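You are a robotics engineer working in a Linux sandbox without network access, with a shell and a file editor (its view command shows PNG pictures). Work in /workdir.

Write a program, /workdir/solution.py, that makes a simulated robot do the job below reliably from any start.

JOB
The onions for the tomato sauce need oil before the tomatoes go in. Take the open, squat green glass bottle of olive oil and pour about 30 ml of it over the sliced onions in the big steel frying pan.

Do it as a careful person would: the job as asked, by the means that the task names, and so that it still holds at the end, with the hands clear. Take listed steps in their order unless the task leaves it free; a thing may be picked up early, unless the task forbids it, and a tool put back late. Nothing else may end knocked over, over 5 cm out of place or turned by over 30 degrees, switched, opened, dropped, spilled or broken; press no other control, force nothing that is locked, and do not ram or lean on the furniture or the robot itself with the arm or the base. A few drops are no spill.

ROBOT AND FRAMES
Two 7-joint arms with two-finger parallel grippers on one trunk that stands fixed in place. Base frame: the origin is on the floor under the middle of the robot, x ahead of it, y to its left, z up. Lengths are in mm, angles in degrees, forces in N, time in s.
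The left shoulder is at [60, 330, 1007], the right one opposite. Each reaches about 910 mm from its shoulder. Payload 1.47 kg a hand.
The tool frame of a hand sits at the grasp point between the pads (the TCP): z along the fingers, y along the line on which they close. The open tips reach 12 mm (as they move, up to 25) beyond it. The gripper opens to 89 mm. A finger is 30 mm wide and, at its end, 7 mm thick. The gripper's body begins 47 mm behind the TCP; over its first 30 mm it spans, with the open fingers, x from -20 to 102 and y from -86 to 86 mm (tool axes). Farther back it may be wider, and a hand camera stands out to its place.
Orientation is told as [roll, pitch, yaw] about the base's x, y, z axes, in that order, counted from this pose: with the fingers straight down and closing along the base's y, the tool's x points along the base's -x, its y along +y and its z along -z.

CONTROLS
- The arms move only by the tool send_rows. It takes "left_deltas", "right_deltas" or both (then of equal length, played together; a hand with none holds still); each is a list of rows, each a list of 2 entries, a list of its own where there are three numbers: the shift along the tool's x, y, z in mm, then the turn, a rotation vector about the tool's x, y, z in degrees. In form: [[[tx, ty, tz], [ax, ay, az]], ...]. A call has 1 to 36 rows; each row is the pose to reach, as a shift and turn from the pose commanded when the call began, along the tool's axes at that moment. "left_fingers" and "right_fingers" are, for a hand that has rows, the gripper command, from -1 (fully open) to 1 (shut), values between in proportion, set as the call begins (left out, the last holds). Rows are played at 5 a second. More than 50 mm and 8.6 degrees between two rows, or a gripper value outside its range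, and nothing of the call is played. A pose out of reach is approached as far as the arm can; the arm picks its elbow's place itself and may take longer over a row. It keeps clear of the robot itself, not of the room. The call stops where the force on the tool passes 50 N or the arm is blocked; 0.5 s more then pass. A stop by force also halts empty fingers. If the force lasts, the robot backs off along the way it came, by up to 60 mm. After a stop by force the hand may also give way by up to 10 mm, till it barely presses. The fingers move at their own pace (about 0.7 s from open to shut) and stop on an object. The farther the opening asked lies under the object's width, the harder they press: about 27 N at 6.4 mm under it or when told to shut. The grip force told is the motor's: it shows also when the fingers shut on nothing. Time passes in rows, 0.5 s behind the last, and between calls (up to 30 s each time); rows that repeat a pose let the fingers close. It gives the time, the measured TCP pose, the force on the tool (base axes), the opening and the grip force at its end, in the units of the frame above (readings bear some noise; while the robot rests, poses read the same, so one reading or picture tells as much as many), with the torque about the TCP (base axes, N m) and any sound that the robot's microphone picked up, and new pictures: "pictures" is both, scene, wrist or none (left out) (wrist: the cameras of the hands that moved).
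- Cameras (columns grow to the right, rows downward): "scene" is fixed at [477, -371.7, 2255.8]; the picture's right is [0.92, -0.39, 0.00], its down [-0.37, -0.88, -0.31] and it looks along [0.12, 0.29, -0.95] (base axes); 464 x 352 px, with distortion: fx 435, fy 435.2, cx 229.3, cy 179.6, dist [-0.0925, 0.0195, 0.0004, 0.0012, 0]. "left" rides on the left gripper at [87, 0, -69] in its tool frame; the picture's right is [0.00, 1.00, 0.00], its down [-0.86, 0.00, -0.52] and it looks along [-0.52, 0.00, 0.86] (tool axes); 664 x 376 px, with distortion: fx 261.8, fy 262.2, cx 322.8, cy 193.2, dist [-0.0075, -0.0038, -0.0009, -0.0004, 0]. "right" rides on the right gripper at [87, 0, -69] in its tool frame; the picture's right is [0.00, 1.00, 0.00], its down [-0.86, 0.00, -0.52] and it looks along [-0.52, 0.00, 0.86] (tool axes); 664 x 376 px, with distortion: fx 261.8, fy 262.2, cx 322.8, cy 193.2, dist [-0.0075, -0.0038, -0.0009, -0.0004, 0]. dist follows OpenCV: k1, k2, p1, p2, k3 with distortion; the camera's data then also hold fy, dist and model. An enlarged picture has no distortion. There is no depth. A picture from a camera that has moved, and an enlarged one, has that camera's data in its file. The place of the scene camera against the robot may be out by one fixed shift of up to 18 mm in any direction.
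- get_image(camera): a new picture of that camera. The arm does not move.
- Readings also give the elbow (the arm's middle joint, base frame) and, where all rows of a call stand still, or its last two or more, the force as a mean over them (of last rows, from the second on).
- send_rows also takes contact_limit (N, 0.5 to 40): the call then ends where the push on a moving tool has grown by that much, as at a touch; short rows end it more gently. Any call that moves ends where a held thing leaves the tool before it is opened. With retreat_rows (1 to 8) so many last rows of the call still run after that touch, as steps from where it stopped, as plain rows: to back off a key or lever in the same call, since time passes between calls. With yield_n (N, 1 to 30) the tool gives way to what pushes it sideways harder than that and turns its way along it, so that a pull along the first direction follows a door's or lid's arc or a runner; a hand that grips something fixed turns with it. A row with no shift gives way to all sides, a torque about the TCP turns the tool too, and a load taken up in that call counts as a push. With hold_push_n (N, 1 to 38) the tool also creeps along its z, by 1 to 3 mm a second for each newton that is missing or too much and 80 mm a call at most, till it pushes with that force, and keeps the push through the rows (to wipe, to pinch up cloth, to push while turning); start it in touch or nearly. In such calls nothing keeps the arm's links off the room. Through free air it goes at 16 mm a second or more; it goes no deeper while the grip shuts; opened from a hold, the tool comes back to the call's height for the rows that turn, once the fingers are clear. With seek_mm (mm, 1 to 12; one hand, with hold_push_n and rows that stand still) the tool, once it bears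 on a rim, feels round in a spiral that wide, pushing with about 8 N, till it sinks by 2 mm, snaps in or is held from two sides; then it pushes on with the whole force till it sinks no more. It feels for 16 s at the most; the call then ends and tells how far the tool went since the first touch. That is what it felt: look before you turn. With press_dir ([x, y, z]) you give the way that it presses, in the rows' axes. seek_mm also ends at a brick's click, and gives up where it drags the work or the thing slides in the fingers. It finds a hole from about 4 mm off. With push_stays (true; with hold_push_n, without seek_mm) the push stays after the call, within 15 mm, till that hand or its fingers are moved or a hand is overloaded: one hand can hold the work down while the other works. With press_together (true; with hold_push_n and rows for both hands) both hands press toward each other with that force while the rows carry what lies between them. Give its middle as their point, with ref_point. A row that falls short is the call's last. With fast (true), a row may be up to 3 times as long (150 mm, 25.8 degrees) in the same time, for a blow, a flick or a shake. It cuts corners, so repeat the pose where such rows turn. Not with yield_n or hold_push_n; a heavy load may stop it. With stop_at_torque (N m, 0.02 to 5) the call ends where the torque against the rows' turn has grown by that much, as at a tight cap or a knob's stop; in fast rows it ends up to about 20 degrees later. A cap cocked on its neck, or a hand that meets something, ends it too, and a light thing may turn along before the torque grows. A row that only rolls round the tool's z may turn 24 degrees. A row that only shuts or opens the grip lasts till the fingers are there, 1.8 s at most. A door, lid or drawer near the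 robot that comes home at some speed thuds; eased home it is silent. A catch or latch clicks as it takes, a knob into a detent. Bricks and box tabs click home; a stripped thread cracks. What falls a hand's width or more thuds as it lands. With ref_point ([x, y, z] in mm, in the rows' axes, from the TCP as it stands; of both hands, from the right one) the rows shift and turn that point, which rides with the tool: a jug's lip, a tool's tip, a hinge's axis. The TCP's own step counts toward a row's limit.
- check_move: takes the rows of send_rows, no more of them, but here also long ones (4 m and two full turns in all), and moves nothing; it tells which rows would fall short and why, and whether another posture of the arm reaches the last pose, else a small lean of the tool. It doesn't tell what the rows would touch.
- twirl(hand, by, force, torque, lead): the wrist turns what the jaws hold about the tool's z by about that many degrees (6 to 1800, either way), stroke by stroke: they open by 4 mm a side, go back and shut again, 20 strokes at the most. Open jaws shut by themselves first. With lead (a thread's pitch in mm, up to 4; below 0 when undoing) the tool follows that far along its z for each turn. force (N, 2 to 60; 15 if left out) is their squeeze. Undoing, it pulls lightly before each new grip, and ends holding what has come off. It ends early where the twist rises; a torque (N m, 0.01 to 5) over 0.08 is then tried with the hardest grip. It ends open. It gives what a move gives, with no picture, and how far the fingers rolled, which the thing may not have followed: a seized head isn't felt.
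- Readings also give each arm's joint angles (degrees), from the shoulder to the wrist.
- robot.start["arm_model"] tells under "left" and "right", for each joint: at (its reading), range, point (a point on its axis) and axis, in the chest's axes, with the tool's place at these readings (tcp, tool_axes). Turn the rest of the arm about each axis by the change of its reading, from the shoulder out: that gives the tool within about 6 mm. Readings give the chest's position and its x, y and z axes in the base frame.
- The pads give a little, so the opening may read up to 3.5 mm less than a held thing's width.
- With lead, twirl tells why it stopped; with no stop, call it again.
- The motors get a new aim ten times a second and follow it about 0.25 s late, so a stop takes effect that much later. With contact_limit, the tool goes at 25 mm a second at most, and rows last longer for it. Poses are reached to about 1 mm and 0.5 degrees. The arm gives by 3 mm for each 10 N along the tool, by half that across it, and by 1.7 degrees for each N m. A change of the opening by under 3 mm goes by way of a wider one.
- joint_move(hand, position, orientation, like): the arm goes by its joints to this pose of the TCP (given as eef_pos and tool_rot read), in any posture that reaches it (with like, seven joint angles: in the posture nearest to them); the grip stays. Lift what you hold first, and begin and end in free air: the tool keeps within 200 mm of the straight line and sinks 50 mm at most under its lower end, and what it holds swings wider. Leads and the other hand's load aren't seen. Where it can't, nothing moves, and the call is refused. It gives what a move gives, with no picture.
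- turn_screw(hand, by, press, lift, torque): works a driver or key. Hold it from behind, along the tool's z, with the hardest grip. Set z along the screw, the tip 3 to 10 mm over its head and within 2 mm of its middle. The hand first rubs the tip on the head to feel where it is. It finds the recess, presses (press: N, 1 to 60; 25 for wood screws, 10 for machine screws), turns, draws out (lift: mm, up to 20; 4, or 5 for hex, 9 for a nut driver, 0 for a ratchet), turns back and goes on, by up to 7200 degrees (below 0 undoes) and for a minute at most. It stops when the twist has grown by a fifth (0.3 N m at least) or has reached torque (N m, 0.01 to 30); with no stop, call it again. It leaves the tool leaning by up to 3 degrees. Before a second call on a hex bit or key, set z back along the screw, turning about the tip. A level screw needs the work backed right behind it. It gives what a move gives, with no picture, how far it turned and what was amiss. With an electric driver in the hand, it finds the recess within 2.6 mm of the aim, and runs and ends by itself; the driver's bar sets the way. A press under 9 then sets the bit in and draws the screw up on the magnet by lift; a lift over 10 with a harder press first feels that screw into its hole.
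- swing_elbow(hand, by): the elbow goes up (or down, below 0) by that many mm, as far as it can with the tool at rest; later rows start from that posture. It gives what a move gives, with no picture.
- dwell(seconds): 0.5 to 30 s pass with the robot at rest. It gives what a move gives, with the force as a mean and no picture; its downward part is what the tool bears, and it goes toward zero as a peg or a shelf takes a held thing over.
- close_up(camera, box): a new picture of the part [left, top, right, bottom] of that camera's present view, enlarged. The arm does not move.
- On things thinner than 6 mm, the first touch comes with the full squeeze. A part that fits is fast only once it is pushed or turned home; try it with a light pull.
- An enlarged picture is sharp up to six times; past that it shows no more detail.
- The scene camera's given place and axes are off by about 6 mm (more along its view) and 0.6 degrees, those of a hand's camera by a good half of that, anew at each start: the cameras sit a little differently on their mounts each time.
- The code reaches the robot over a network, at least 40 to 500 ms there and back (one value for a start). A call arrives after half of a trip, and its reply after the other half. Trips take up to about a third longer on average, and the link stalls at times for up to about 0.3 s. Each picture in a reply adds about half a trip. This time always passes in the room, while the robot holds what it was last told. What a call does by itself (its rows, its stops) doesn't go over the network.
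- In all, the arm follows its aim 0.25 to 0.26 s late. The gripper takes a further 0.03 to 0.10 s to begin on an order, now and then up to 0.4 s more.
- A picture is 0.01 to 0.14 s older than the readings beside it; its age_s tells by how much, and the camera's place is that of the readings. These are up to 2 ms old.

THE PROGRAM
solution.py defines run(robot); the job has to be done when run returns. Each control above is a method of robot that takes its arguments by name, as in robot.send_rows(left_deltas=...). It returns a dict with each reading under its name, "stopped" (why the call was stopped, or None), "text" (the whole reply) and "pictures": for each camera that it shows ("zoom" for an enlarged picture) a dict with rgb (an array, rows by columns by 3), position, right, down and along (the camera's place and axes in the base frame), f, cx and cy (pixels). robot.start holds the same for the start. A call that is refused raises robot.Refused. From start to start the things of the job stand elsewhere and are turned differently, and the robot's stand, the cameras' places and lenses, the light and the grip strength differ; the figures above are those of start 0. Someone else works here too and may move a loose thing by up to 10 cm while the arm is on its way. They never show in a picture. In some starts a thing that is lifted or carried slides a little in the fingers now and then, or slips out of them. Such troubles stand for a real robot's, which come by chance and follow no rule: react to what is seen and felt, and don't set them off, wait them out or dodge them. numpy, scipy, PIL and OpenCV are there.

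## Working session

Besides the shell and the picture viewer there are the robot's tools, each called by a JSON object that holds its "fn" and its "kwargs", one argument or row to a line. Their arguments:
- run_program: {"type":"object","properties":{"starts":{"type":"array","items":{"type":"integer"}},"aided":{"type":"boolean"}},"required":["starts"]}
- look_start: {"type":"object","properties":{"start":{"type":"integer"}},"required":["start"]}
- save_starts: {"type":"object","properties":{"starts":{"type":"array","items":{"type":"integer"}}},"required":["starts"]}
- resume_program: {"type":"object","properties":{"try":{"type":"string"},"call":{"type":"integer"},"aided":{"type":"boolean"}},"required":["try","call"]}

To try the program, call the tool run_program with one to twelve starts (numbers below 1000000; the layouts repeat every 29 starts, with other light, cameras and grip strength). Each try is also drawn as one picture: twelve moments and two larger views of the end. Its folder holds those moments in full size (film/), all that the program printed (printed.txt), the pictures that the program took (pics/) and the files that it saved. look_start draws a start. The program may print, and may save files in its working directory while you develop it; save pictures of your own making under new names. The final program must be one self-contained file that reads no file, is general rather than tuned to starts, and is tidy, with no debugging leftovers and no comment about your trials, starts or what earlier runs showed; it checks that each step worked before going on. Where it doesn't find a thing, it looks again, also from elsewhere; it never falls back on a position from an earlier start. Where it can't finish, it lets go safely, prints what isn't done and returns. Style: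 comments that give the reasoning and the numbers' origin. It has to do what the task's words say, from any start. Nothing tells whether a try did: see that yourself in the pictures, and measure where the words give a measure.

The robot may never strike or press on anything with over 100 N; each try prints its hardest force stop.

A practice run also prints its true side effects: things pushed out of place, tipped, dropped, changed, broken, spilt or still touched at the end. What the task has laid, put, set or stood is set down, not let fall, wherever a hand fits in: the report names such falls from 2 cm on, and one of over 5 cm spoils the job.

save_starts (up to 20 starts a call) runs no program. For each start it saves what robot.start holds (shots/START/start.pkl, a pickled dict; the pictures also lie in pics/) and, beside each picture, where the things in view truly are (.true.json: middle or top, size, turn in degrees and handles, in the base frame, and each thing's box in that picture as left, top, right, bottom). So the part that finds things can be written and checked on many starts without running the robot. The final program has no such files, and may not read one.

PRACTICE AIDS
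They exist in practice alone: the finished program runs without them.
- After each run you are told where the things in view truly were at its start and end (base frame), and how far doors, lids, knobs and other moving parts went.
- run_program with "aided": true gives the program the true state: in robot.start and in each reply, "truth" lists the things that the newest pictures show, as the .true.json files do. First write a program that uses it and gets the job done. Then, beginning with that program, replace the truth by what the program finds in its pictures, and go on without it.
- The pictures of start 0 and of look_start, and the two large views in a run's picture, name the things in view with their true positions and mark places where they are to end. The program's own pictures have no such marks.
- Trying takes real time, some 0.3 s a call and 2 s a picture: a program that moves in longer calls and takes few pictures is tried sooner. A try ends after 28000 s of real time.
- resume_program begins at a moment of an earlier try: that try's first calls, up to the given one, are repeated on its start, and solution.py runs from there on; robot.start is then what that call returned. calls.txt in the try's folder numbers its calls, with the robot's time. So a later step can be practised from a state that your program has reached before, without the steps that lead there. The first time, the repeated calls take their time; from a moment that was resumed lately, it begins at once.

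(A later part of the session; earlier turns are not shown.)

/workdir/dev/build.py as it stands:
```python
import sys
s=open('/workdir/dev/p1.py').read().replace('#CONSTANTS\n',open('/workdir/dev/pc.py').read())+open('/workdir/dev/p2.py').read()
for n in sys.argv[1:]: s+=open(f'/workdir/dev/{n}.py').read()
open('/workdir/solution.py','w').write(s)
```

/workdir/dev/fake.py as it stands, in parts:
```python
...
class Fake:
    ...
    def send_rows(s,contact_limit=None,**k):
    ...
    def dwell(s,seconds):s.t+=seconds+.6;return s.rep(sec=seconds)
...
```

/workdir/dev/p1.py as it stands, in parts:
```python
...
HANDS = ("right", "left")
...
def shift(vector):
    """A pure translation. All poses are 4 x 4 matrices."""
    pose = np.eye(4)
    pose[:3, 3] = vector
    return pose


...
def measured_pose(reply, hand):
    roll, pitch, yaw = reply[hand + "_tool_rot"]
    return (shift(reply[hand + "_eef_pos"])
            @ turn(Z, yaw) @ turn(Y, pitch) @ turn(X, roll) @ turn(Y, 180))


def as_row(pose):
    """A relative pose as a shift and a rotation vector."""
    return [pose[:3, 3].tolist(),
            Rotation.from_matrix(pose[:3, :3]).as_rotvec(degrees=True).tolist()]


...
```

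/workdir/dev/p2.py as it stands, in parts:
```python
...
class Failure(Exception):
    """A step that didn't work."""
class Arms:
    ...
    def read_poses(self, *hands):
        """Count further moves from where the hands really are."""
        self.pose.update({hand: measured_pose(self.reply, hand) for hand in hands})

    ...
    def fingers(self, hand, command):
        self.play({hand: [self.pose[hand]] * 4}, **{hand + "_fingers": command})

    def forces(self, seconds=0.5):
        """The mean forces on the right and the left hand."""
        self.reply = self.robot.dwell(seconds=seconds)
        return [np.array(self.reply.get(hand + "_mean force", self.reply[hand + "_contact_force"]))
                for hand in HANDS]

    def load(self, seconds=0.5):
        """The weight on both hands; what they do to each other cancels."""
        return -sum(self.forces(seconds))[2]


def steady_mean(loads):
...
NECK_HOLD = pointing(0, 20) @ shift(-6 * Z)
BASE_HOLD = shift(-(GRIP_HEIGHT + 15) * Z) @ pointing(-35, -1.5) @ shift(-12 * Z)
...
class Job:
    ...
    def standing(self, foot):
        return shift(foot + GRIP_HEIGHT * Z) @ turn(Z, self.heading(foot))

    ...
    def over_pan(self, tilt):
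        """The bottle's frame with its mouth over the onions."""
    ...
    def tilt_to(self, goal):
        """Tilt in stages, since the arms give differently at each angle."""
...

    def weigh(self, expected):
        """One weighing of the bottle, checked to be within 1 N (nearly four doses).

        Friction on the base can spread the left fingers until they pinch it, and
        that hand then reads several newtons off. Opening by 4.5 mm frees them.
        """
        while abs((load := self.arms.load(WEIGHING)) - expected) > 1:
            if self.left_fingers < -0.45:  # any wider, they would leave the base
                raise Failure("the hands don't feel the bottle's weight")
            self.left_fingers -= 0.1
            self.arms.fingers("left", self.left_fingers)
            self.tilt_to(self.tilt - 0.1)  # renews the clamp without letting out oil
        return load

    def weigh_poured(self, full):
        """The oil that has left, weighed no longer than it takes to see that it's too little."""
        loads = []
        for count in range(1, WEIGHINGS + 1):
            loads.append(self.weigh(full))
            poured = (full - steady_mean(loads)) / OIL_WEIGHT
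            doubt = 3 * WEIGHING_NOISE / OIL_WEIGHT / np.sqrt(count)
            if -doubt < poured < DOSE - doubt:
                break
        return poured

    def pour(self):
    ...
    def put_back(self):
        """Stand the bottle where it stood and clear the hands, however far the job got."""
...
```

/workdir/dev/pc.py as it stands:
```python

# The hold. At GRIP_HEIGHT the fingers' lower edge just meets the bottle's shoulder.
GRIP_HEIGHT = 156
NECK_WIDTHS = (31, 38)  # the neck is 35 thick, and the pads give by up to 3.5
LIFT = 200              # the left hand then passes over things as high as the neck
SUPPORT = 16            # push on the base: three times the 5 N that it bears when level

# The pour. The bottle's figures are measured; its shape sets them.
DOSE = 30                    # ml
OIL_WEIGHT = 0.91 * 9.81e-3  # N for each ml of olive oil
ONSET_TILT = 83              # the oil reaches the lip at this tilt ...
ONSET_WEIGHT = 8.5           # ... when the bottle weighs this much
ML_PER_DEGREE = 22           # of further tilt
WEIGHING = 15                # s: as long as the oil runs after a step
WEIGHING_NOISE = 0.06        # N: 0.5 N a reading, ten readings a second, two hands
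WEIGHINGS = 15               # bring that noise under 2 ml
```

```bash
cd /workdir/dev; cp p2.py p2_022.py; python - <<'EOF'
s=open('p2.py').read()
old=s[s.index('    def forces(self, seconds=0.5):'):s.index('    def load(self')]
new='''    def forces(self, seconds=0.5):
        """The mean forces on the right and the left hand."""
        calls = int(np.ceil(seconds / LONGEST_REST))
        readings = []
        for _ in range(calls):
            reply = self.reply = self.robot.dwell(seconds=seconds / calls)
            readings.append([reply.get(hand + "_mean force", reply[hand + "_contact_force"])
                             for hand in HANDS])
        return np.mean(readings, axis=0)

'''
s=s.replace(old,new)
old=s[s.index('    def weigh(self, expected):'):s.index('    def weigh_poured(')]
new='''    def weigh(self, expected):
        """One weighing of the bottle, checked to be within 1 N (nearly four doses)."""
        for _ in range(6):
            try:
                load = self.arms.load(WEIGHING)
            except self.robot.Refused:
                # A call that is broken off leaves the arms slack where they stood.
                self.arms.read_poses(*HANDS)
            else:
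                if abs(load - expected) < 1:
                    return load
                self.free_left_fingers()
            self.tilt_to(self.tilt - 0.1)  # renews the clamp without letting out oil
        raise Failure("the hands don't feel the bottle's weight")

    def free_left_fingers(self):
        """Open the left fingers by 4.5 mm.

        Friction on the base can spread them until they pinch it, and that hand
        then reads several newtons off.
        """
        self.left_fingers = max(self.left_fingers - 0.1, -0.5)  # wider would leave the base
        self.arms.fingers("left", self.left_fingers)

'''
s=s.replace(old,new)
open('p2.py','w').write(s)
EOF
grep -n "MAX_ROWS" -B6 -A6 p1.py; grep -n " e\[" log.txt | sed -n 20,24p | cut -c1-260
```

```text
11-from scipy.ndimage import map_coordinates
12-from scipy.optimize import least_squares
13-from scipy.spatial.transform import Rotation
14-
15-X, Y, Z = np.eye(3)
16-HANDS = ("right", "left")
17:MAX_ROWS = 36  # of one call
18-
19-# The things' sizes, measured in pictures. Outlines are (height, radius).
20-BOTTLE_BODY = np.array([[55, 54], [72, 54], [85, 51], [100, 44], [115, 35], [130, 25], [140, 18]])
21-BOTTLE_NECK = np.array([[153, 17.5], [159, 17.5], [164, 17.5], [169, 17.5]])
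22-GLASS = 3
23-PAN_RADIUS = 191
51:49 pour/load/forces t152.7 w35.5 R[566.5,186.2,1190.5] F[12.3,-9.7,-4.8] T0.00 e[-0,0,0] L[437.5,285.1,1158.7] F[-12.1,9.6,-3.8] T0.00 e[-0,-0,-0] W8.52 ml0.0 cmd76.4 | qr[-12,31,74,94,60,3,-11] ql[38,-39,-5,134,-52,73,12] g27
52:50 pour/load/forces t158.3 w35.5 R[566.5,186.2,1190.5] F[12.1,-9.7,-4.6] T0.00 e[-0,0,0] L[437.5,285.1,1158.7] F[-12.2,9.7,-3.8] T0.00 e[-0,-0,-0] W8.45 ml0.0 cmd76.4 | qr[-12,31,74,94,60,3,-11] ql[38,-39,-5,134,-52,73,12] g27
53:51 pour/load/forces t163.9 w35.5 R[566.5,186.2,1190.5] F[12.2,-9.7,-4.8] T0.00 e[-0,0,0] L[437.5,285.1,1158.7] F[-12.2,9.7,-3.8] T0.00 e[-0,-0,-0] W8.58 ml0.0 cmd76.4 | qr[-12,31,74,94,60,3,-11] ql[38,-39,-5,134,-52,73,12] g27
54:52 pour/load/forces t169.5 w35.5 R[566.5,186.2,1190.5] F[12.2,-9.6,-4.7] T0.00 e[-0,0,0] L[437.5,285.1,1158.7] F[-12.2,9.7,-3.8] T0.00 e[-0,-0,-0] W8.53 ml0.0 cmd76.4 | qr[-12,31,74,94,60,3,-11] ql[38,-39,-5,134,-52,73,12] g27
55:53 pour/load/forces t175.1 w35.5 R[566.5,186.2,1190.5] F[12.3,-9.7,-4.8] T0.00 e[-0,0,0] L[437.5,285.1,1158.7] F[-12.1,9.7,-3.8] T0.00 e[-0,-0,-0] W8.54 ml0.0 cmd76.4 | qr[-12,31,74,94,60,3,-11] ql[38,-39,-5,134,-52,73,12] g27
```

```bash
cd /workdir/dev; python - <<'EOF'
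s=open('p1.py').read()
s=s.replace("MAX_ROWS = 36  # of one call\n","MAX_ROWS = 36     # of one call\nLONGEST_REST = 5  # s in one call; the controller may break a long call off\n")
open('p1.py','w').write(s)
EOF
cat > e8.py <<'EOF'


def run(robot):
    import time
    class R:
        Refused=robot.Refused;start=robot.start;first=True
        def __getattr__(s,n):
            def call(**k):
                if n=='dwell' and s.first: k['seconds']=30;s.first=False
                t0=time.time()
                try: L=getattr(robot,n)(**k)
                except robot.Refused as e:
                    print('REFUSED',e,round(time.time()-t0));raise
                if n=='dwell':
                    print(L['time'],round(time.time()-t0),round(job.tilt,2),round(job.poured,1),*[f"{np.round(L[h+'_eef_pos']).astype(int)} F{np.round(L[h+'_mean force'],1)}" for h in HANDS])
                return L
            return call
    job=Job(R());arms=job.arms
    job.pan=np.array([617,203,1050.]);job.onions=np.zeros(3)
    Rm,Lm=arms.pose['right'],arms.pose['left']
    ang=lambda A,B:np.degrees(Rotation.from_matrix((inv(A)@B)[:3,:3]).magnitude())
    job.tilt=85
    for _ in range(3):
        job.onions=job.onions+Rm[:3,3]-[14,-11,-1]-(job.over_pan(job.tilt)@NECK_HOLD)[:3,3]
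        job.tilt=min(np.arange(80,92,.1),key=lambda t:ang(job.over_pan(t)@NECK_HOLD,Rm))
    F=job.over_pan(job.tilt);job.base_hold=shift(24*Z)@BASE_HOLD
    print('tilt',job.tilt,'onions',job.onions,'left defl',Lm[:3,3]-(F@job.base_hold)[:3,3],ang(F@NECK_HOLD,Rm),ang(F@job.base_hold,Lm))
    arms.pose={'right':F@NECK_HOLD,'left':F@job.base_hold}
    job.home=job.standing(np.array([718,-268,980.]))
    away=(job.home[:3,3]-job.shoulder['left'])*[1,1,0]
    job.raised=shift(away*min(0,880/norm(away)-1))@shift(LIFT*Z)@job.home
    full=8.49;least=2
    job.poured=job.weigh_poured(full)
    while job.poured<DOSE-2 and job.tilt<100:
        portion=(DOSE-job.poured)/3
        if portion<least: portion,least=least,least+.5
        job.tilt_to(job.tilt+min(portion,DOSE/3)/ML_PER_DEGREE)
        job.poured=job.weigh_poured(full)
    print('poured',job.poured)
    job.put_back()
EOF
python build.py; python fake.py "[[668,-268,980],[718,-268,980]]"; python build.py e8
```

```text
Poured about 30 ml of oil.
[668, -268, 980] true 30.0 t 1635 ik 0.0
Poured about 29 ml of oil.
[718, -268, 980] true 28.8 t 1566 ik 0.0
```

{"fn": "resume_program", "kwargs": {
  "try": "022_start4010",
  "call": 108
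}}

```text
start 4010: the program ran to its end; ended at 997 s after 68 calls; force stops 0; side effects: none; picture: runs/025_start4010/film.png
truly, at the start (base frame, mm): olive oil bottle middle [718.0, -268.0, 1065.0], turned 175.0 degrees; frying pan middle [760.0, 262.0, 1033.0], turned 32.0 degrees; peeled tomato middle [499.0, -74.0, 1051.0]; onion slice middle [524.0, 185.0, 1002.0], turned -130.0 degrees; onion slice middle [541.0, 136.0, 997.0], turned -128.0 degrees; onion slice middle [554.0, 131.0, 999.0], turned 179.0 degrees; onion slice middle [529.0, 226.0, 997.0], turned -158.0 degrees; onion slice middle [546.0, 195.0, 993.0], turned 61.0 degrees; peeled tomato middle [497.0, -97.0, 1024.0]; onion slice middle [567.0, 126.0, 993.0], turned 134.0 degrees; peeled tomato middle [551.0, -66.0, 1038.0]; tuna can middle [614.0, -506.0, 1103.0], turned 152.0 degrees; peeled tomato middle [474.0, -146.0, 1025.0]; parmesan chunk middle [517.0, -395.0, 1013.0], turned 166.0 degrees; onion slice middle [600.0, 99.0, 993.0], turned 128.0 degrees; onion slice middle [603.0, 121.0, 997.0], turned -85.0 degrees
truly, at the end (base frame, mm): olive oil bottle middle [718.0, -264.0, 1065.0], turned 175.0 degrees; frying pan middle [760.0, 262.0, 1033.0], turned 32.0 degrees; onion slice middle [552.0, 130.0, 999.0], turned 177.0 degrees; onion slice middle [603.0, 121.0, 997.0], turned -85.0 degrees; onion slice middle [567.0, 126.0, 993.0], turned 134.0 degrees; onion slice middle [541.0, 136.0, 997.0], turned -130.0 degrees; onion slice middle [600.0, 99.0, 993.0], turned 128.0 degrees; onion slice middle [639.0, 79.0, 999.0], turned -24.0 degrees; onion slice middle [608.0, 179.0, 993.0], turned 11.0 degrees; onion slice middle [632.0, 168.0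, 993.0], turned -37.0 degrees; onion slice middle [524.0, 185.0, 1002.0], turned -130.0 degrees; onion slice middle [657.0, 128.0, 993.0], turned -7.0 degrees; onion slice middle [546.0, 195.0, 993.0], turned 61.0 degrees; onion slice middle [529.0, 226.0, 997.0], turned -159.0 degrees; onion slice middle [657.0, 222.0, 993.0], turned 163.0 degrees; onion slice middle [594.0, 249.0, 993.0], turned 137.0 degrees
1155] F[-12.3   8.4  -4.3]
832.0 10 84.1 0.0 [ 639  172 1163] F[12.2 -8.4 -3.8] [ 511  288 1155] F[-12.3   8.3  -4.4]
837.6 11 84.1 0.0 [ 639  172 1163] F[12.2 -8.4 -3.8] [ 511  288 1155] F[-12.2   8.3  -4.4]
843.2 10 84.1 0.0 [ 639  172 1163] F[12.3 -8.4 -3.8] [ 511  288 1155] F[-12.3   8.3  -4.5]
848.7 10 84.1 0.0 [ 639  172 1163] F[12.4 -8.4 -3.8] [ 511  288 1155] F[-12.3   8.3  -4.5]
854.3 10 84.1 0.0 [ 639  172 1163] F[12.3 -8.4 -3.8] [ 511  288 1155] F[-12.3   8.1  -4.4]
859.9 10 84.1 0.0 [ 639  172 1163] F[12.3 -8.3 -3.8] [ 511  288 1155] F[-12.2   8.4  -4.4]
865.5 10 84.1 0.0 [ 639  172 1163] F[12.3 -8.2 -3.9] [ 511  288 1155] F[-12.3   8.3  -4.3]
871.0 10 84.1 0.0 [ 639  172 1163] F[12.2 -8.3 -3.9] [ 511  288 1155] F[-12.2   8.4  -4.4]
876.6 10 84.1 0.0 [ 639  172 1163] F[12.2 -8.3 -3.8] [ 511  288 1155] F[-12.3   8.4  -4.4]
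882.2 12 84.1 0.0 [ 639  172 1163] F[12.3 -8.3 -3.9] [ 511  288 1155] F[-12.3   8.3  -4.3]
887.7 10 84.1 0.0 [ 639  172 1163] F[12.3 -8.2 -3.8] [ 511  288 1155] F[-12.3   8.4  -4.5]
893.3 10 84.1 0.0 [ 639  172 1163] F[12.3 -8.3 -3.8] [ 511  288 1155] F[-12.3   8.3  -4.3]
898.9 10 84.1 0.0 [ 639  172 1163] F[12.3 -8.3 -3.9] [ 511  288 1155] F[-12.2   8.5  -4.4]
904.4 10 84.1 0.0 [ 639  172 1163] F[12.3 -8.2 -3.8] [ 511  288 1155] F[-12.4   8.4  -4.3]
910.0 10 84.1 0.0 [ 639  172 1163] F[12.3 -8.3 -3.9] [ 511  288 1155] F[-12.2   8.2  -4.3]
915.6 10 84.1 0.0 [ 639  172 1163] F[12.4 -8.3 -4. ] [ 511  288 1155] F[-12.3   8.3  -4.4]
921.1 10 84.1 0.0 [ 639  172 1163] F[12.4 -8.3 -3.8] [ 511  288 1155] F[-12.2   8.3  -4.4]
926.7 10 84.1 0.0 [ 639  172 1163] F[12.3 -8.5 -3.9] [ 511  288 1155] F[-12.3   8.3  -4.4]
932.3 11 84.1 0.0 [ 639  172 1163] F[12.2 -8.2 -3.9] [ 511  288 1155] F[-12.2   8.3  -4.3]
937.9 9 84.1 0.0 [ 639  172 1163] F[12.2 -8.3 -3.8] [ 511  288 1155] F[-12.4   8.3  -4.4]
943.5 10 84.1 0.0 [ 639  172 1163] F[12.2 -8.3 -3.7] [ 511  288 1155] F[-12.3   8.2  -4.4]
poured 30.792630181009343
947.7 8 63.07 30.8 [ 637  172 1239] F[12.5 -7.9  0.4] [ 520  279 1169] F[-12.    8.   -8.4]
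952.0 2 42.05 30.8 [ 633  175 1295] F[11.2 -5.5  5.2] [ 543  258 1173] F[-11.3   5.7 -13. ]
956.3 1 21.02 30.8 [ 628  177 1326] F[ 7.8 -4.1  8. ] [ 577  225 1168] F[ -7.4   4.1 -16. ]
960.5 2 0.0 30.8 [ 622  183 1321] F[ 2.2 -1.7  7. ] [ 616  191 1149] F[ -2.6   1.4 -15.4]
983.8 3 0.0 30.8 [ 713 -265 1138] F[ 0.2 -0.6 -3.3] [ 661 -107 1138] F[0.1 0.2 0. ]
986.0 2 0.0 30.8 [ 713 -265 1138] F[-0.3 -0.4 -1.3] [ 661 -107 1138] F[-0.1 -0.2  0. ]
```

```bash
cd /workdir; head -30 runs/025_start4010/printed.txt
```

```text
tilt 84.09999999999977 onions [ 32.23360376 -34.41093001   0.772998  ] left defl [-0.28575248  8.21371534 -0.90358051] 1.9643862462125452 0.7796815290319655
698.1 331 84.1 0.0 [ 639  172 1163] F[12.2 -8.4 -3.8] [ 511  288 1155] F[-12.2   8.4  -4.5]
703.7 9 84.1 0.0 [ 639  172 1163] F[12.2 -8.5 -3.8] [ 511  288 1155] F[-12.1   8.5  -4.4]
709.3 10 84.1 0.0 [ 639  172 1163] F[12.2 -8.4 -3.8] [ 511  288 1155] F[-12.1   8.3  -4.6]
714.8 9 84.1 0.0 [ 639  172 1163] F[12.2 -8.4 -3.8] [ 511  288 1155] F[-12.3   8.4  -4.4]
720.4 9 84.1 0.0 [ 639  172 1163] F[12.2 -8.4 -3.8] [ 511  288 1155] F[-12.2   8.4  -4.4]
726.2 9 84.1 0.0 [ 639  172 1163] F[12.3 -8.3 -3.9] [ 511  288 1155] F[-12.2   8.2  -4.5]
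731.8 9 84.1 0.0 [ 639  172 1163] F[12.1 -8.3 -3.8] [ 511  288 1155] F[-12.2   8.4  -4.5]
737.3 9 84.1 0.0 [ 639  172 1163] F[12.3 -8.4 -3.8] [ 511  288 1155] F[-12.1   8.4  -4.4]
742.9 9 84.1 0.0 [ 639  172 1163] F[12.2 -8.3 -3.7] [ 511  288 1155] F[-12.2   8.4  -4.5]
748.5 11 84.1 0.0 [ 639  172 1163] F[12.3 -8.3 -3.7] [ 511  288 1155] F[-12.2   8.5  -4.3]
754.0 10 84.1 0.0 [ 639  172 1163] F[12.3 -8.4 -3.8] [ 511  288 1155] F[-12.3   8.2  -4.4]
759.6 10 84.1 0.0 [ 639  172 1163] F[12.2 -8.4 -3.8] [ 511  288 1155] F[-12.2   8.3  -4.4]
765.2 9 84.1 0.0 [ 639  172 1163] F[12.4 -8.4 -3.7] [ 511  288 1155] F[-12.1   8.4  -4.4]
770.7 9 84.1 0.0 [ 639  172 1163] F[12.2 -8.4 -3.7] [ 511  288 1155] F[-12.2   8.4  -4.4]
776.3 10 84.1 0.0 [ 639  172 1163] F[12.1 -8.4 -3.7] [ 511  288 1155] F[-12.2   8.4  -4.4]
781.9 9 84.1 0.0 [ 639  172 1163] F[12.2 -8.4 -3.8] [ 511  288 1155] F[-12.2   8.4  -4.4]
787.4 9 84.1 0.0 [ 639  172 1163] F[12.4 -8.5 -3.9] [ 511  288 1155] F[-12.3   8.4  -4.4]
793.0 11 84.1 0.0 [ 639  172 1163] F[12.2 -8.4 -3.8] [ 511  288 1155] F[-12.3   8.4  -4.5]
798.6 10 84.1 0.0 [ 639  172 1163] F[12.2 -8.4 -3.9] [ 511  288 1155] F[-12.4   8.5  -4.4]
804.2 10 84.1 0.0 [ 639  172 1163] F[12.2 -8.4 -3.7] [ 511  288 1155] F[-12.2   8.3  -4.4]
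809.7 10 84.1 0.0 [ 639  172 1163] F[12.3 -8.3 -3.8] [ 511  288 1155] F[-12.3   8.3  -4.5]
815.3 10 84.1 0.0 [ 639  172 1163] F[12.2 -8.3 -3.8] [ 511  288 1155] F[-12.3   8.3  -4.4]
820.9 10 84.1 0.0 [ 639  172 1163] F[12.3 -8.3 -3.8] [ 511  288 1155] F[-12.2   8.4  -4.3]
826.5 10 84.1 0.0 [ 639  172 1163] F[12.1 -8.3 -3.9] [ 511  288 1155] F[-12.3   8.4  -4.3]
832.0 10 84.1 0.0 [ 639  172 1163] F[12.2 -8.4 -3.8] [ 511  288 1155] F[-12.3   8.3  -4.4]
837.6 11 84.1 0.0 [ 639  172 1163] F[12.2 -8.4 -3.8] [ 511  288 1155] F[-12.2   8.3  -4.4]
843.2 10 84.1 0.0 [ 639  172 1163] F[12.3 -8.4 -3.8] [ 511  288 1155] F[-12.3   8.3  -4.5]
848.7 10 84.1 0.0 [ 639  172 1163] F[12.4 -8.4 -3.8] [ 511  288 1155] F[-12.3   8.3  -4.5]
854.3 10 84.1 0.0 [ 639  172 1163] F[12.3 -8.4 -3.8] [ 511  288 1155] F[-12.3   8.1  -4.4]
```

```bash
cd /workdir/dev; python - <<'EOF'
s=open('e8.py').read()
s=s.replace("first=True\n","first=False\n",1)
s=s.replace("    full=8.49;least=2\n","    job.tilt_to(job.tilt+1);job.robot.first=True\n    full=8.49-35*OIL_WEIGHT;least=2\n")
s=s.replace("if n=='dwell':\n","if n=='dwell' and (k['seconds']!=5 or time.time()-t0>25):\n")
open('e8.py','w').write(s)
EOF
python build.py e8
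```

```text
(no output)
```

{"fn": "resume_program", "kwargs": {
  "try": "022_start4010",
  "call": 108
}}

```text
start 4010: the program ran to its end; ended at 1070 s after 86 calls; force stops 0; side effects: none; picture: runs/026_start4010/film.png
truly, at the start (base frame, mm): olive oil bottle middle [718.0, -268.0, 1065.0], turned 175.0 degrees; frying pan middle [760.0, 262.0, 1033.0], turned 32.0 degrees; peeled tomato middle [499.0, -74.0, 1051.0]; onion slice middle [524.0, 185.0, 1002.0], turned -130.0 degrees; onion slice middle [541.0, 136.0, 997.0], turned -128.0 degrees; onion slice middle [554.0, 131.0, 999.0], turned 179.0 degrees; onion slice middle [529.0, 226.0, 997.0], turned -158.0 degrees; onion slice middle [546.0, 195.0, 993.0], turned 61.0 degrees; peeled tomato middle [497.0, -97.0, 1024.0]; onion slice middle [567.0, 126.0, 993.0], turned 134.0 degrees; peeled tomato middle [551.0, -66.0, 1038.0]; tuna can middle [614.0, -506.0, 1103.0], turned 152.0 degrees; peeled tomato middle [474.0, -146.0, 1025.0]; parmesan chunk middle [517.0, -395.0, 1013.0], turned 166.0 degrees; onion slice middle [600.0, 99.0, 993.0], turned 128.0 degrees; onion slice middle [603.0, 121.0, 997.0], turned -85.0 degrees
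truly, at the end (base frame, mm): olive oil bottle middle [718.0, -265.0, 1065.0], turned 175.0 degrees; frying pan middle [760.0, 262.0, 1033.0], turned 32.0 degrees; onion slice middle [552.0, 130.0, 999.0], turned 176.0 degrees; onion slice middle [603.0, 121.0, 997.0], turned -85.0 degrees; onion slice middle [567.0, 126.0, 993.0], turned 134.0 degrees; onion slice middle [541.0, 135.0, 997.0], turned -130.0 degrees; onion slice middle [600.0, 99.0, 993.0], turned 128.0 degrees; onion slice middle [639.0, 79.0, 999.0], turned -24.0 degrees; onion slice middle [608.0, 179.0, 993.0], turned 11.0 degrees; onion slice middle [629.0, 168.0, 993.0], turned -34.0 degrees; onion slice middle [524.0, 185.0, 1002.0], turned -130.0 degrees; onion slice middle [657.0, 128.0, 993.0], turned -7.0 degrees; onion slice middle [546.0, 195.0, 993.0], turned 61.0 degrees; onion slice middle [528.0, 226.0, 997.0], turned -159.0 degrees; onion slice middle [598.0, 239.0, 997.0], turned 0.0 degrees; onion slice middle [591.0, 248.0, 993.0], turned 138.0 degrees
tilt 84.09999999999977 onions [ 32.23360376 -34.41093001   0.772998  ] left defl [-0.28575248  8.21371534 -0.90358051] 1.9643862462125452 0.7796815290319655
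669.8 29 85.1 0.0 [ 638  172 1158] F[11.5 -8.5 -4.4] [ 510  288 1153] F[-11.9   8.7  -3.6]
700.4 420 85.1 0.0 [ 638  172 1159] F[11.8 -8.5 -4.2] [ 510  288 1153] F[-11.8   8.5  -3.8]
747.1 22 85.35 13.8 [ 639  172 1158] F[12.4 -8.9 -3.9] [ 511  288 1153] F[-12.1   8.8  -4. ]
752.7 83 85.35 13.8 [ 639  172 1158] F[12.1 -9.1 -4. ] [ 511  288 1153] F[-12.1   8.9  -4. ]
766.1 31 85.71 5.7 [ 639  172 1157] F[12.6 -9.1 -4. ] [ 511  288 1153] F[-12.8   9.   -4.1]
771.6 185 85.71 5.7 [ 639  172 1157] F[12.5 -9.2 -3.8] [ 511  288 1153] F[-12.4   9.2  -4.1]
777.2 123 85.71 5.7 [ 639  172 1157] F[12.5 -9.2 -3.9] [ 511  288 1153] F[-12.5   9.2  -4.2]
799.5 42 85.71 5.7 [ 639  172 1157] F[12.4 -9.1 -3.9] [ 511  288 1153] F[-12.4   9.   -4.1]
805.1 131 85.71 5.7 [ 639  172 1157] F[12.4 -9.  -4. ] [ 511  288 1153] F[-12.4   9.1  -4.1]
810.6 108 85.71 5.7 [ 639  172 1157] F[12.3 -8.9 -4. ] [ 510  288 1153] F[-12.4   8.9  -4.1]
poured 29.995600163795814
1021.1 10 64.29 30.0 [ 637  173 1235] F[11.3 -7.2 -0.1] [ 519  280 1169] F[-11.4   7.3  -8.3]
1025.4 1 42.86 30.0 [ 633  175 1293] F[ 9.5 -6.4  3.8] [ 542  259 1173] F[ -9.7   6.6 -12. ]
1029.6 1 21.43 30.0 [ 627  177 1325] F[ 7.4 -3.6  7.3] [ 577  227 1167] F[ -7.2   3.8 -15.2]
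1033.9 1 0.0 30.0 [ 623  183 1321] F[ 0.4 -2.9  6.2] [ 616  190 1148] F[ -0.6   2.6 -14. ]
1057.3 3 0.0 30.0 [ 712 -265 1139] F[ 1.4 -0.7 -3.4] [ 664 -107 1136] F[0.  0.  0.2]
1059.5 3 0.0 30.0 [ 711 -265 1139] F[ 2.4 -0.7 -1.1] [ 664 -107 1136] F[0.4 0.1 0.4]
```

```bash
cd /workdir/dev; sed -i 's/LONGEST_REST = 5 /LONGEST_REST = 3 /' p1.py; python - <<'EOF'
s=open('e8.py').read()
s=s.replace("                if n=='dwell' and s.first: k['seconds']=30;s.first=False\n",
"""                if n=='dwell' and s.first:
                    s.first=False
                    robot.send_rows(**{h+'_deltas':[as_row(inv(arms.pose[h])@measured_pose(arms.reply,h))]*3 for h in HANDS})
                    L=robot.dwell(seconds=1);print('slack',*[(L[h+'_eef_pos'],L[h+'_mean force']) for h in HANDS])
                    raise robot.Refused('emulated')
""")
s=s.replace("job.tilt_to(job.tilt+1);job.robot.first=True\n    full=8.49-35*OIL_WEIGHT","job.robot.first=True\n    full=8.49-5*OIL_WEIGHT")
s=s.replace("k['seconds']!=5","k['seconds']!=3")
open('e8.py','w').write(s)
EOF
python build.py e8
```

```text
(no output)
```

{"fn": "resume_program", "kwargs": {
  "try": "022_start4010",
  "call": 108
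}}

```text
start 4010: the program ran to its end; ended at 2235 s after 465 calls; force stops 0; side effects: none; picture: runs/027_start4010/film.png
truly, at the start (base frame, mm): olive oil bottle middle [718.0, -268.0, 1065.0], turned 175.0 degrees; frying pan middle [760.0, 262.0, 1033.0], turned 32.0 degrees; peeled tomato middle [499.0, -74.0, 1051.0]; onion slice middle [524.0, 185.0, 1002.0], turned -130.0 degrees; onion slice middle [541.0, 136.0, 997.0], turned -128.0 degrees; onion slice middle [554.0, 131.0, 999.0], turned 179.0 degrees; onion slice middle [529.0, 226.0, 997.0], turned -158.0 degrees; onion slice middle [546.0, 195.0, 993.0], turned 61.0 degrees; peeled tomato middle [497.0, -97.0, 1024.0]; onion slice middle [567.0, 126.0, 993.0], turned 134.0 degrees; peeled tomato middle [551.0, -66.0, 1038.0]; tuna can middle [614.0, -506.0, 1103.0], turned 152.0 degrees; peeled tomato middle [474.0, -146.0, 1025.0]; parmesan chunk middle [517.0, -395.0, 1013.0], turned 166.0 degrees; onion slice middle [600.0, 99.0, 993.0], turned 128.0 degrees; onion slice middle [603.0, 121.0, 997.0], turned -85.0 degrees
truly, at the end (base frame, mm): olive oil bottle middle [720.0, -273.0, 1065.0], turned 176.0 degrees; frying pan middle [760.0, 262.0, 1033.0], turned 32.0 degrees; onion slice middle [552.0, 130.0, 999.0], turned 177.0 degrees; onion slice middle [603.0, 121.0, 997.0], turned -85.0 degrees; onion slice middle [541.0, 136.0, 997.0], turned -130.0 degrees; onion slice middle [567.0, 126.0, 993.0], turned 134.0 degrees; onion slice middle [600.0, 99.0, 993.0], turned 128.0 degrees; onion slice middle [524.0, 185.0, 1002.0], turned -130.0 degrees; onion slice middle [608.0, 180.0, 993.0], turned 11.0 degrees; onion slice middle [639.0,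 79.0, 999.0], turned -24.0 degrees; onion slice middle [632.0, 168.0, 993.0], turned -37.0 degrees; onion slice middle [546.0, 195.0, 993.0], turned 61.0 degrees; onion slice middle [657.0, 128.0, 993.0], turned -7.0 degrees; onion slice middle [529.0, 226.0, 997.0], turned -159.0 degrees; onion slice middle [657.0, 222.0, 993.0], turned 163.0 degrees; onion slice middle [594.0, 249.0, 993.0], turned 137.0 degrees
2.04, 2.25, -2.15])
672.8 17 84.0 0.0 [ 639  172 1162] F[ 13.  -11.4  -6.6] [ 511  289 1155] F[-12.8  11.2  -1.6]
853.6 2 84.11 22.8 [ 639  171 1162] F[ 13.2 -10.9  -6.8] [ 511  288 1155] F[-13.2  10.8  -1.6]
927.3 3 84.28 18.8 [ 638  171 1161] F[ 12.8 -11.   -6.7] [ 510  288 1155] F[-12.8  10.8  -1.7]
1036.8 14 84.42 20.8 [ 638  171 1160] F[ 13.  -10.7  -6.5] [ 510  288 1155] F[-13.3  10.7  -1.9]
1040.3 33 84.42 20.8 [ 638  171 1160] F[ 13.  -10.9  -6.3] [ 510  288 1155] F[-12.8  10.8  -2. ]
1181.8 12 84.54 22.2 [ 639  172 1160] F[ 12.4 -10.8  -7.2] [ 510  288 1155] F[-12.2  10.4  -1.4]
1309.0 20 84.66 21.5 [ 639  172 1159] F[12.6 -9.9 -6.8] [ 510  288 1154] F[-12.7  10.5  -1.7]
1454.0 1 84.78 22.5 [ 639  172 1159] F[ 12.8 -10.   -7.1] [ 510  288 1155] F[-12.8  10.1  -1. ]
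1521.8 38 84.78 22.5 [ 639  172 1159] F[ 12.6 -10.1  -7.1] [ 510  288 1155] F[-12.6  10.3  -1.2]
1527.6 12 84.94 19.6 [ 639  171 1158] F[ 12.7 -10.   -6.4] [ 510  288 1154] F[-12.6  10.1  -1.5]
1797.6 2 85.03 26.2 [ 639  171 1158] F[ 12.8 -10.2  -6.7] [ 510  288 1154] F[-12.3  10.2  -1.8]
1907.1 18 85.16 21.5 [ 638  171 1157] F[ 12.3 -10.   -6.9] [ 510  288 1155] F[-12.2   9.8  -1.6]
1910.7 57 85.16 21.5 [ 638  171 1157] F[12.2 -9.7 -6.6] [ 510  288 1155] F[-12.5  10.   -1.6]
1914.2 60 85.16 21.5 [ 638  171 1157] F[ 12.3 -10.   -6.6] [ 510  288 1155] F[-12.3   9.7  -1.6]
1917.8 59 85.16 21.5 [ 638  171 1157] F[12.3 -9.8 -6.7] [ 510  288 1155] F[-12.2   9.6  -1.8]
1921.4 28 85.16 21.5 [ 638  171 1157] F[12.4 -9.8 -6.6] [ 510  288 1155] F[-12.6   9.7  -1.6]
2082.0 27 85.16 21.5 [ 638  171 1157] F[ 12.3 -10.1  -6.6] [ 510  288 1154] F[-12.3  10.1  -1.6]
2085.5 27 85.16 21.5 [ 638  171 1157] F[ 12.2 -10.   -6.6] [ 510  288 1154] F[-12.2   9.8  -1.6]
poured 31.92128462770655
2179.2 4 63.87 31.9 [ 638  172 1234] F[ 11.9 -10.2  -2. ] [ 520  280 1168] F[-12.2  10.4  -6.1]
2183.4 1 42.58 31.9 [ 634  174 1294] F[12.8 -8.2  4. ] [ 543  260 1173] F[-12.9   8.4 -11.8]
2185.7 1 42.58 31.9 [ 632  176 1292] F[10.2 -8.   2.4] [ 541  261 1172] F[-10.5   7.7 -10.4]
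2189.9 1 21.29 31.9 [ 628  178 1323] F[ 7.2 -5.8  5.2] [ 576  228 1165] F[ -7.4   6.2 -12.8]
2194.2 1 0.0 31.9 [ 624  182 1319] F[ 3.4 -3.8  4.6] [ 617  191 1146] F[ -3.6   4.1 -12.1]
2196.4 1 0.0 31.9 [ 623  182 1321] F[ 3.6 -3.4  6.1] [ 616  192 1148] F[ -3.2   3.4 -14.3]
2221.1 2 0.0 31.9 [ 713 -271 1139] F[ 0.9 -1.1 -3.5] [ 660 -104 1141] F[-0. -0. -0.]
2223.4 2 0.0 31.9 [ 713 -272 1138] F[ 1.8 -1.1  1.6] [ 660 -104 1141] F[ 0.1 -0.1 -0.2]
```

```bash
cd /workdir/dev; python build.py; python -m pyflakes ../solution.py 2>/dev/null; python fake.py "[[668,-318,980]]"; awk 'length>100' ../solution.py; wc -l ../solution.py; sed -n '1,/^# -* moving/p' ../solution.py; python -c "
for s in (311,420,533,648,757,866,971,1189,2299,33012,44100,777777): print(s,s%29)"
```

```text
Poured about 28 ml of oil.
[668, -318, 980] true 26.6 t 1599 ik 0.0
722 ../solution.py
"""Pour about 30 ml of olive oil over the onions in the frying pan.

The bottle is wider than the jaws, so only its short neck can be gripped, and
it weighs 0.85 kg. It is therefore handled with two hands: the right holds the
neck and the left supports the base. The oil is measured by the weight that the
two hands lose. Lengths are in mm, angles in degrees, forces in N.
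"""
import cv2
import numpy as np
from numpy.linalg import inv, norm
from scipy.ndimage import map_coordinates
from scipy.optimize import least_squares
from scipy.spatial.transform import Rotation

X, Y, Z = np.eye(3)
HANDS = ("right", "left")
MAX_ROWS = 36     # of one call
LONGEST_REST = 3  # s in one call; the controller may break a long call off

# The things' sizes, measured in pictures. Outlines are (height, radius).
BOTTLE_BODY = np.array([[55, 54], [72, 54], [85, 51], [100, 44], [115, 35], [130, 25], [140, 18]])
BOTTLE_NECK = np.array([[153, 17.5], [159, 17.5], [164, 17.5], [169, 17.5]])
GLASS = 3
PAN_RADIUS = 191
PAN_DEPTH = 70
CELL = 4  # of the grid on which the pan is sought

# The hold. At GRIP_HEIGHT the fingers' lower edge just meets the bottle's shoulder.
GRIP_HEIGHT = 156
NECK_WIDTHS = (31, 38)  # the neck is 35 thick, and the pads give by up to 3.5
LIFT = 200              # the left hand then passes over things as high as the neck
SUPPORT = 16            # push on the base: three times the 5 N that it bears when level

# The pour. The bottle's figures are measured; its shape sets them.
DOSE = 30                    # ml
OIL_WEIGHT = 0.91 * 9.81e-3  # N for each ml of olive oil
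ONSET_TILT = 83              # the oil reaches the lip at this tilt ...
ONSET_WEIGHT = 8.5           # ... when the bottle weighs this much
ML_PER_DEGREE = 22           # of further tilt
WEIGHING = 15                # s: as long as the oil runs after a step
WEIGHING_NOISE = 0.06        # N: 0.5 N a reading, ten readings a second, two hands
WEIGHINGS = 15               # bring that noise under 2 ml


# ------------------------------------------------------------------ geometry

def shift(vector):
    """A pure translation. All poses are 4 x 4 matrices."""
    pose = np.eye(4)
    pose[:3, 3] = vector
    return pose


def turn(axis, degrees):
    pose = np.eye(4)
    pose[:3, :3] = Rotation.from_rotvec(axis * degrees, degrees=True).as_matrix()
    return pose


def pointing(heading, down):
    """Fingers toward a heading and so far below level, the camera on top."""
    return turn(Z, heading) @ turn(Y, 90 + down) @ turn(Z, 180)


def measured_pose(reply, hand):
    roll, pitch, yaw = reply[hand + "_tool_rot"]
    return (shift(reply[hand + "_eef_pos"])
            @ turn(Z, yaw) @ turn(Y, pitch) @ turn(X, roll) @ turn(Y, 180))


def as_row(pose):
    """A relative pose as a shift and a rotation vector."""
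    return [pose[:3, 3].tolist(),
            Rotation.from_matrix(pose[:3, :3]).as_rotvec(degrees=True).tolist()]


def glide(start, goal, mm=30, degrees=5.5):
    """Poses on a straight way that eases in and out, so that oil doesn't slosh.

    mm and degrees are the mean step. The longest step is 1.5 times that, which
    keeps the defaults under a row's limit of 50 mm and 8.6 degrees.
    """
    move, spin = np.array(as_row(inv(start) @ goal))
    count = int(max(norm(move) / mm, norm(spin) / degrees)) + 1
    parts = np.arange(1, count + 1) / count
    return [start @ shift(move * s) @ turn(spin, s) for s in parts ** 2 * (3 - 2 * parts)]


# -------------------------------------------------------------------- seeing

def ramp(value, zero, one):
    return np.clip((value - zero) / (one - zero), 0, 1)


def sample(image, pixels):
    return map_coordinates(image, [pixels[..., 1], pixels[..., 0]], order=1)


class View:
    """An undistorted picture with its camera."""

    def __init__(self, picture, mount_error=(0, 0, 0)):
        self.lens = np.array([[picture["f"], 0, picture["cx"]],
                              [0, picture.get("fy", picture["f"]), picture["cy"]],
                              [0, 0, 1]])
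        self.axes = np.array([picture["right"], picture["down"], picture["along"]], float)
        self.origin = picture["position"] + np.array(mount_error) @ self.axes
        rgb = np.asarray(picture["rgb"], np.float32)
        rows, columns = rgb.shape[:2]
        maps = cv2.initUndistortRectifyMap(self.lens, np.array(picture.get("dist", [0] * 5), float),
                                           None, self.lens, (columns, rows), cv2.CV_32FC1)
        self.rgb = cv2.remap(rgb, *maps, cv2.INTER_LINEAR, borderMode=cv2.BORDER_REPLICATE)
        v, u = np.mgrid[:rows, :columns]
        self.rays = np.dstack([u, v, np.ones_like(u)]) @ inv(self.lens).T @ self.axes

        # Log ratios less their median don't depend on exposure or colour cast.
        r, g, b = np.log(cv2.GaussianBlur(self.rgb, (0, 0), 0.7) + 4).transpose(2, 0, 1)
        green, yellow, light = (c - np.median(c) for c in (g - r, g - b, b))
        # The bottle's body passes little blue (yellow near 0.6), its ribbed
        # neck is pale green (green near 0.25), and steel is light and grey.
        self.body = ramp(yellow, 0.2, 0.5) * ramp(green, -0.25, -0.15) * ramp(green, 0.5, 0.4)
        self.neck = (ramp(green, 0.06, 0.19) * ramp(yellow, -0.15, -0.05)
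                     * ramp(light, -1.3, -0.8) * ramp(self.rgb[..., 0], 252, 242))
        self.steel = ramp(light, 0.1, 0.7) * ramp(green, -0.12, -0.04)
        # Onion slices show as thin lines that are darker than the steel around.
        lines = cv2.morphologyEx(light, cv2.MORPH_BLACKHAT, np.ones((7, 7)))
        self.onion = self.steel * ramp(lines, 0.05, 0.15)

    def pixels(self, points):
        seen = (points - self.origin) @ self.axes.T @ self.lens.T
        return seen[..., :2] / np.maximum(seen[..., 2:], 1e-6)


def find_mount_error(picture, tool, width):
    """How far a hand camera sits from its given place, along its own axes.

    The error is some millimetres, as much as the grip on the neck can spare.
    It is found by laying the fingertips' known edges on their dark outline.
    """
    view = View(picture)
    red = cv2.GaussianBlur(np.log(view.rgb[..., 0] + 20), (0, 0), 1)
    y = width / 2
    # Fingers are 30 wide, 7 thick and end 12 beyond the TCP; the pad is bevelled.
    edges = [((-14, y, -18), (-14, y, 10)), ((-12, y, 12), (12, y, 12)),
             ((15, y + 2, 12), (15, y + 6, 12)), ((15, y + 7, 11), (15, y + 7, -3))]
    best = np.zeros(3)
    for span, step in ((14, 1), (1, 0.2)):
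        ticks = np.arange(-span, span + step / 2, step)
        errors = best + np.stack(np.meshgrid(ticks, ticks, 1.5 * ticks), -1).reshape(-1, 3)
        contrast = 0
        for side in (1, -1):
            for ends in edges:
                points = tool[:3, 3] + np.linspace(*ends, 10) * [1, side, 1] @ tool[:3, :3].T
                pixels = view.pixels(points - (errors @ view.axes)[:, None])
                along = pixels[:, -1:] - pixels[:, :1]
                out = side * along[..., ::-1] * [1, -1] / norm(along, axis=2)[..., None]
                contrast = contrast + (sample(red, pixels + out) - sample(red, pixels - out)).sum(1)
        best = errors[contrast.argmax()]
    return best


def gaps(view, rays, foot, outline):
    """By how much each ray (columns) misses each disc of an outline (rows)."""
    slopes = rays[:, :2] / np.minimum(rays[:, 2:], -1e-3)
    drops = foot[2] + outline[:, 0] - view.origin[2]
    hits = view.origin[:2] - foot[:2] + slopes * drops[:, None, None]
    return norm(hits, axis=2) - outline[:, 1:]


def fit_bottle(view, foot):
    """Refine a guess at the middle of the bottle's base; None if it isn't there."""
    rays = view.rays.reshape(-1, 3)

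    def cover(place, chosen, outline, blur):
        gap = gaps(view, rays[chosen], place, outline)
        inside = 0.5 - 0.5 * np.tanh(gap.min(0) / blur)
        if outline is BOTTLE_NECK:  # rays down the bore meet no neck glass
            inside *= 0.5 + 0.5 * np.tanh((gap.max(0) + GLASS) / blur)
        return inside

    def misfit(place, parts, blur):
        return np.concatenate([(cover(place, chosen, outline, blur) - seen) / len(seen) ** 0.5
                               for chosen, outline, seen in parts])

    for blur in (6, 4, 1.5):
        margin = 4 * blur + 2
        to_neck = gaps(view, rays, foot, BOTTLE_NECK).min(0)
        to_body = gaps(view, rays, foot, BOTTLE_BODY).min(0)
        # Leave out where the neck's gold ring or the label (up to 50) hides the body.
        over_label = gaps(view, rays, foot, np.array([[40, 0], [64, 0]])).argmin(0) == 1
        body = np.flatnonzero((to_body < margin) & (to_neck > 8) & over_label)[::5]
        neck = np.flatnonzero(to_neck < margin)
        parts = [(body, BOTTLE_BODY, view.body.ravel()[body]),
                 (neck, BOTTLE_NECK, view.neck.ravel()[neck])]
        if min(seen.sum() for _, _, seen in parts) < 20:
            return None
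        foot = least_squares(misfit, foot, args=(parts, blur), ftol=1e-5,
                             bounds=(foot - 60, foot + 60)).x
    likeness = [np.corrcoef(cover(foot, chosen, outline, blur), seen)[0, 1]
                for chosen, outline, seen in parts]
    return foot if all(value > 0.65 for value in likeness) else None


def find_bottle(view):
    """The middle of the upright bottle's base, or None."""
    mask = cv2.GaussianBlur(view.body, (0, 0), 2) > 0.5
    room = cv2.distanceTransform(np.pad(mask, 1).astype(np.uint8), cv2.DIST_L2, 5)[1:-1, 1:-1]
    for _ in range(3):
        # The body looks like a ball of radius 50, 80 above the base. The
        # largest disc that fits into its colour gives direction and range.
        row, column = np.unravel_index(room.argmax(), room.shape)
        radius = room[row, column]
        if radius < 8:
            break
        middle = view.origin + view.rays[row, column] * view.lens[0, 0] * 50 / radius
        foot = fit_bottle(view, middle - 80 * Z)
        if foot is not None:
            return foot
        v, u = np.indices(room.shape)
        room[np.hypot(v - row, u - column) < 2 * radius] = 0
    return None


def level_grid(middle, reach):
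    ticks = np.arange(-reach, reach + 1, CELL)
    return middle + np.stack(np.meshgrid(ticks, ticks, [0]), -1)[:, :, 0]


def ring_mean(grid, inner, outer):
    """The mean over a ring about each cell of a level grid."""
    ticks = np.arange(-(outer // CELL), outer // CELL + 1) * CELL
    radius = np.hypot(*np.meshgrid(ticks, ticks))
    ring = (radius >= inner) & (radius <= outer)
    return cv2.filter2D(grid, -1, ring / ring.sum(), borderType=cv2.BORDER_CONSTANT)


def find_pan(view, heights, around, reach):
    """The middle of the pan's rim, within reach of a point; or None.

    The pan is a light disc of known size with a darker surround. The slices in
    it, which draw lines on 3 % or more of it, tell it from a plain bowl. A rim
    in full view scores about 0.55, so 0.22 asks for two fifths of one.
    """
    best, best_score = None, 0.22
    for height in heights:
        places = level_grid(np.r_[around[:2], height], reach + PAN_RADIUS)
        pixels = view.pixels(places)
        steel, onion = sample(view.steel, pixels), sample(view.onion, pixels)
        score = (ring_mean(steel, PAN_RADIUS - 12, PAN_RADIUS)
                 - ring_mean(steel, PAN_RADIUS, PAN_RADIUS + 12))
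        score *= ramp(ring_mean(onion, 0, 120), 0.005, 0.02)
        if score.max() > best_score:
            best, best_score = places.reshape(-1, 3)[score.argmax()], score.max()
    return best


def find_onions(view, pan):
    """The way from the pan's middle to the thickest onions within 40 mm of it."""
    floor = pan - PAN_DEPTH * Z
    places = level_grid(floor, PAN_RADIUS)
    density = ring_mean(sample(view.onion, view.pixels(places)), 0, 50)
    density[norm(places - floor, axis=2) > 40] = -1
    return places.reshape(-1, 3)[density.argmax()] - floor


# -------------------------------------------------------------------- moving
311 21
420 14
533 11
648 10
757 3
866 25
971 14
1189 0
2299 8
33012 10
44100 20
777777 26
```

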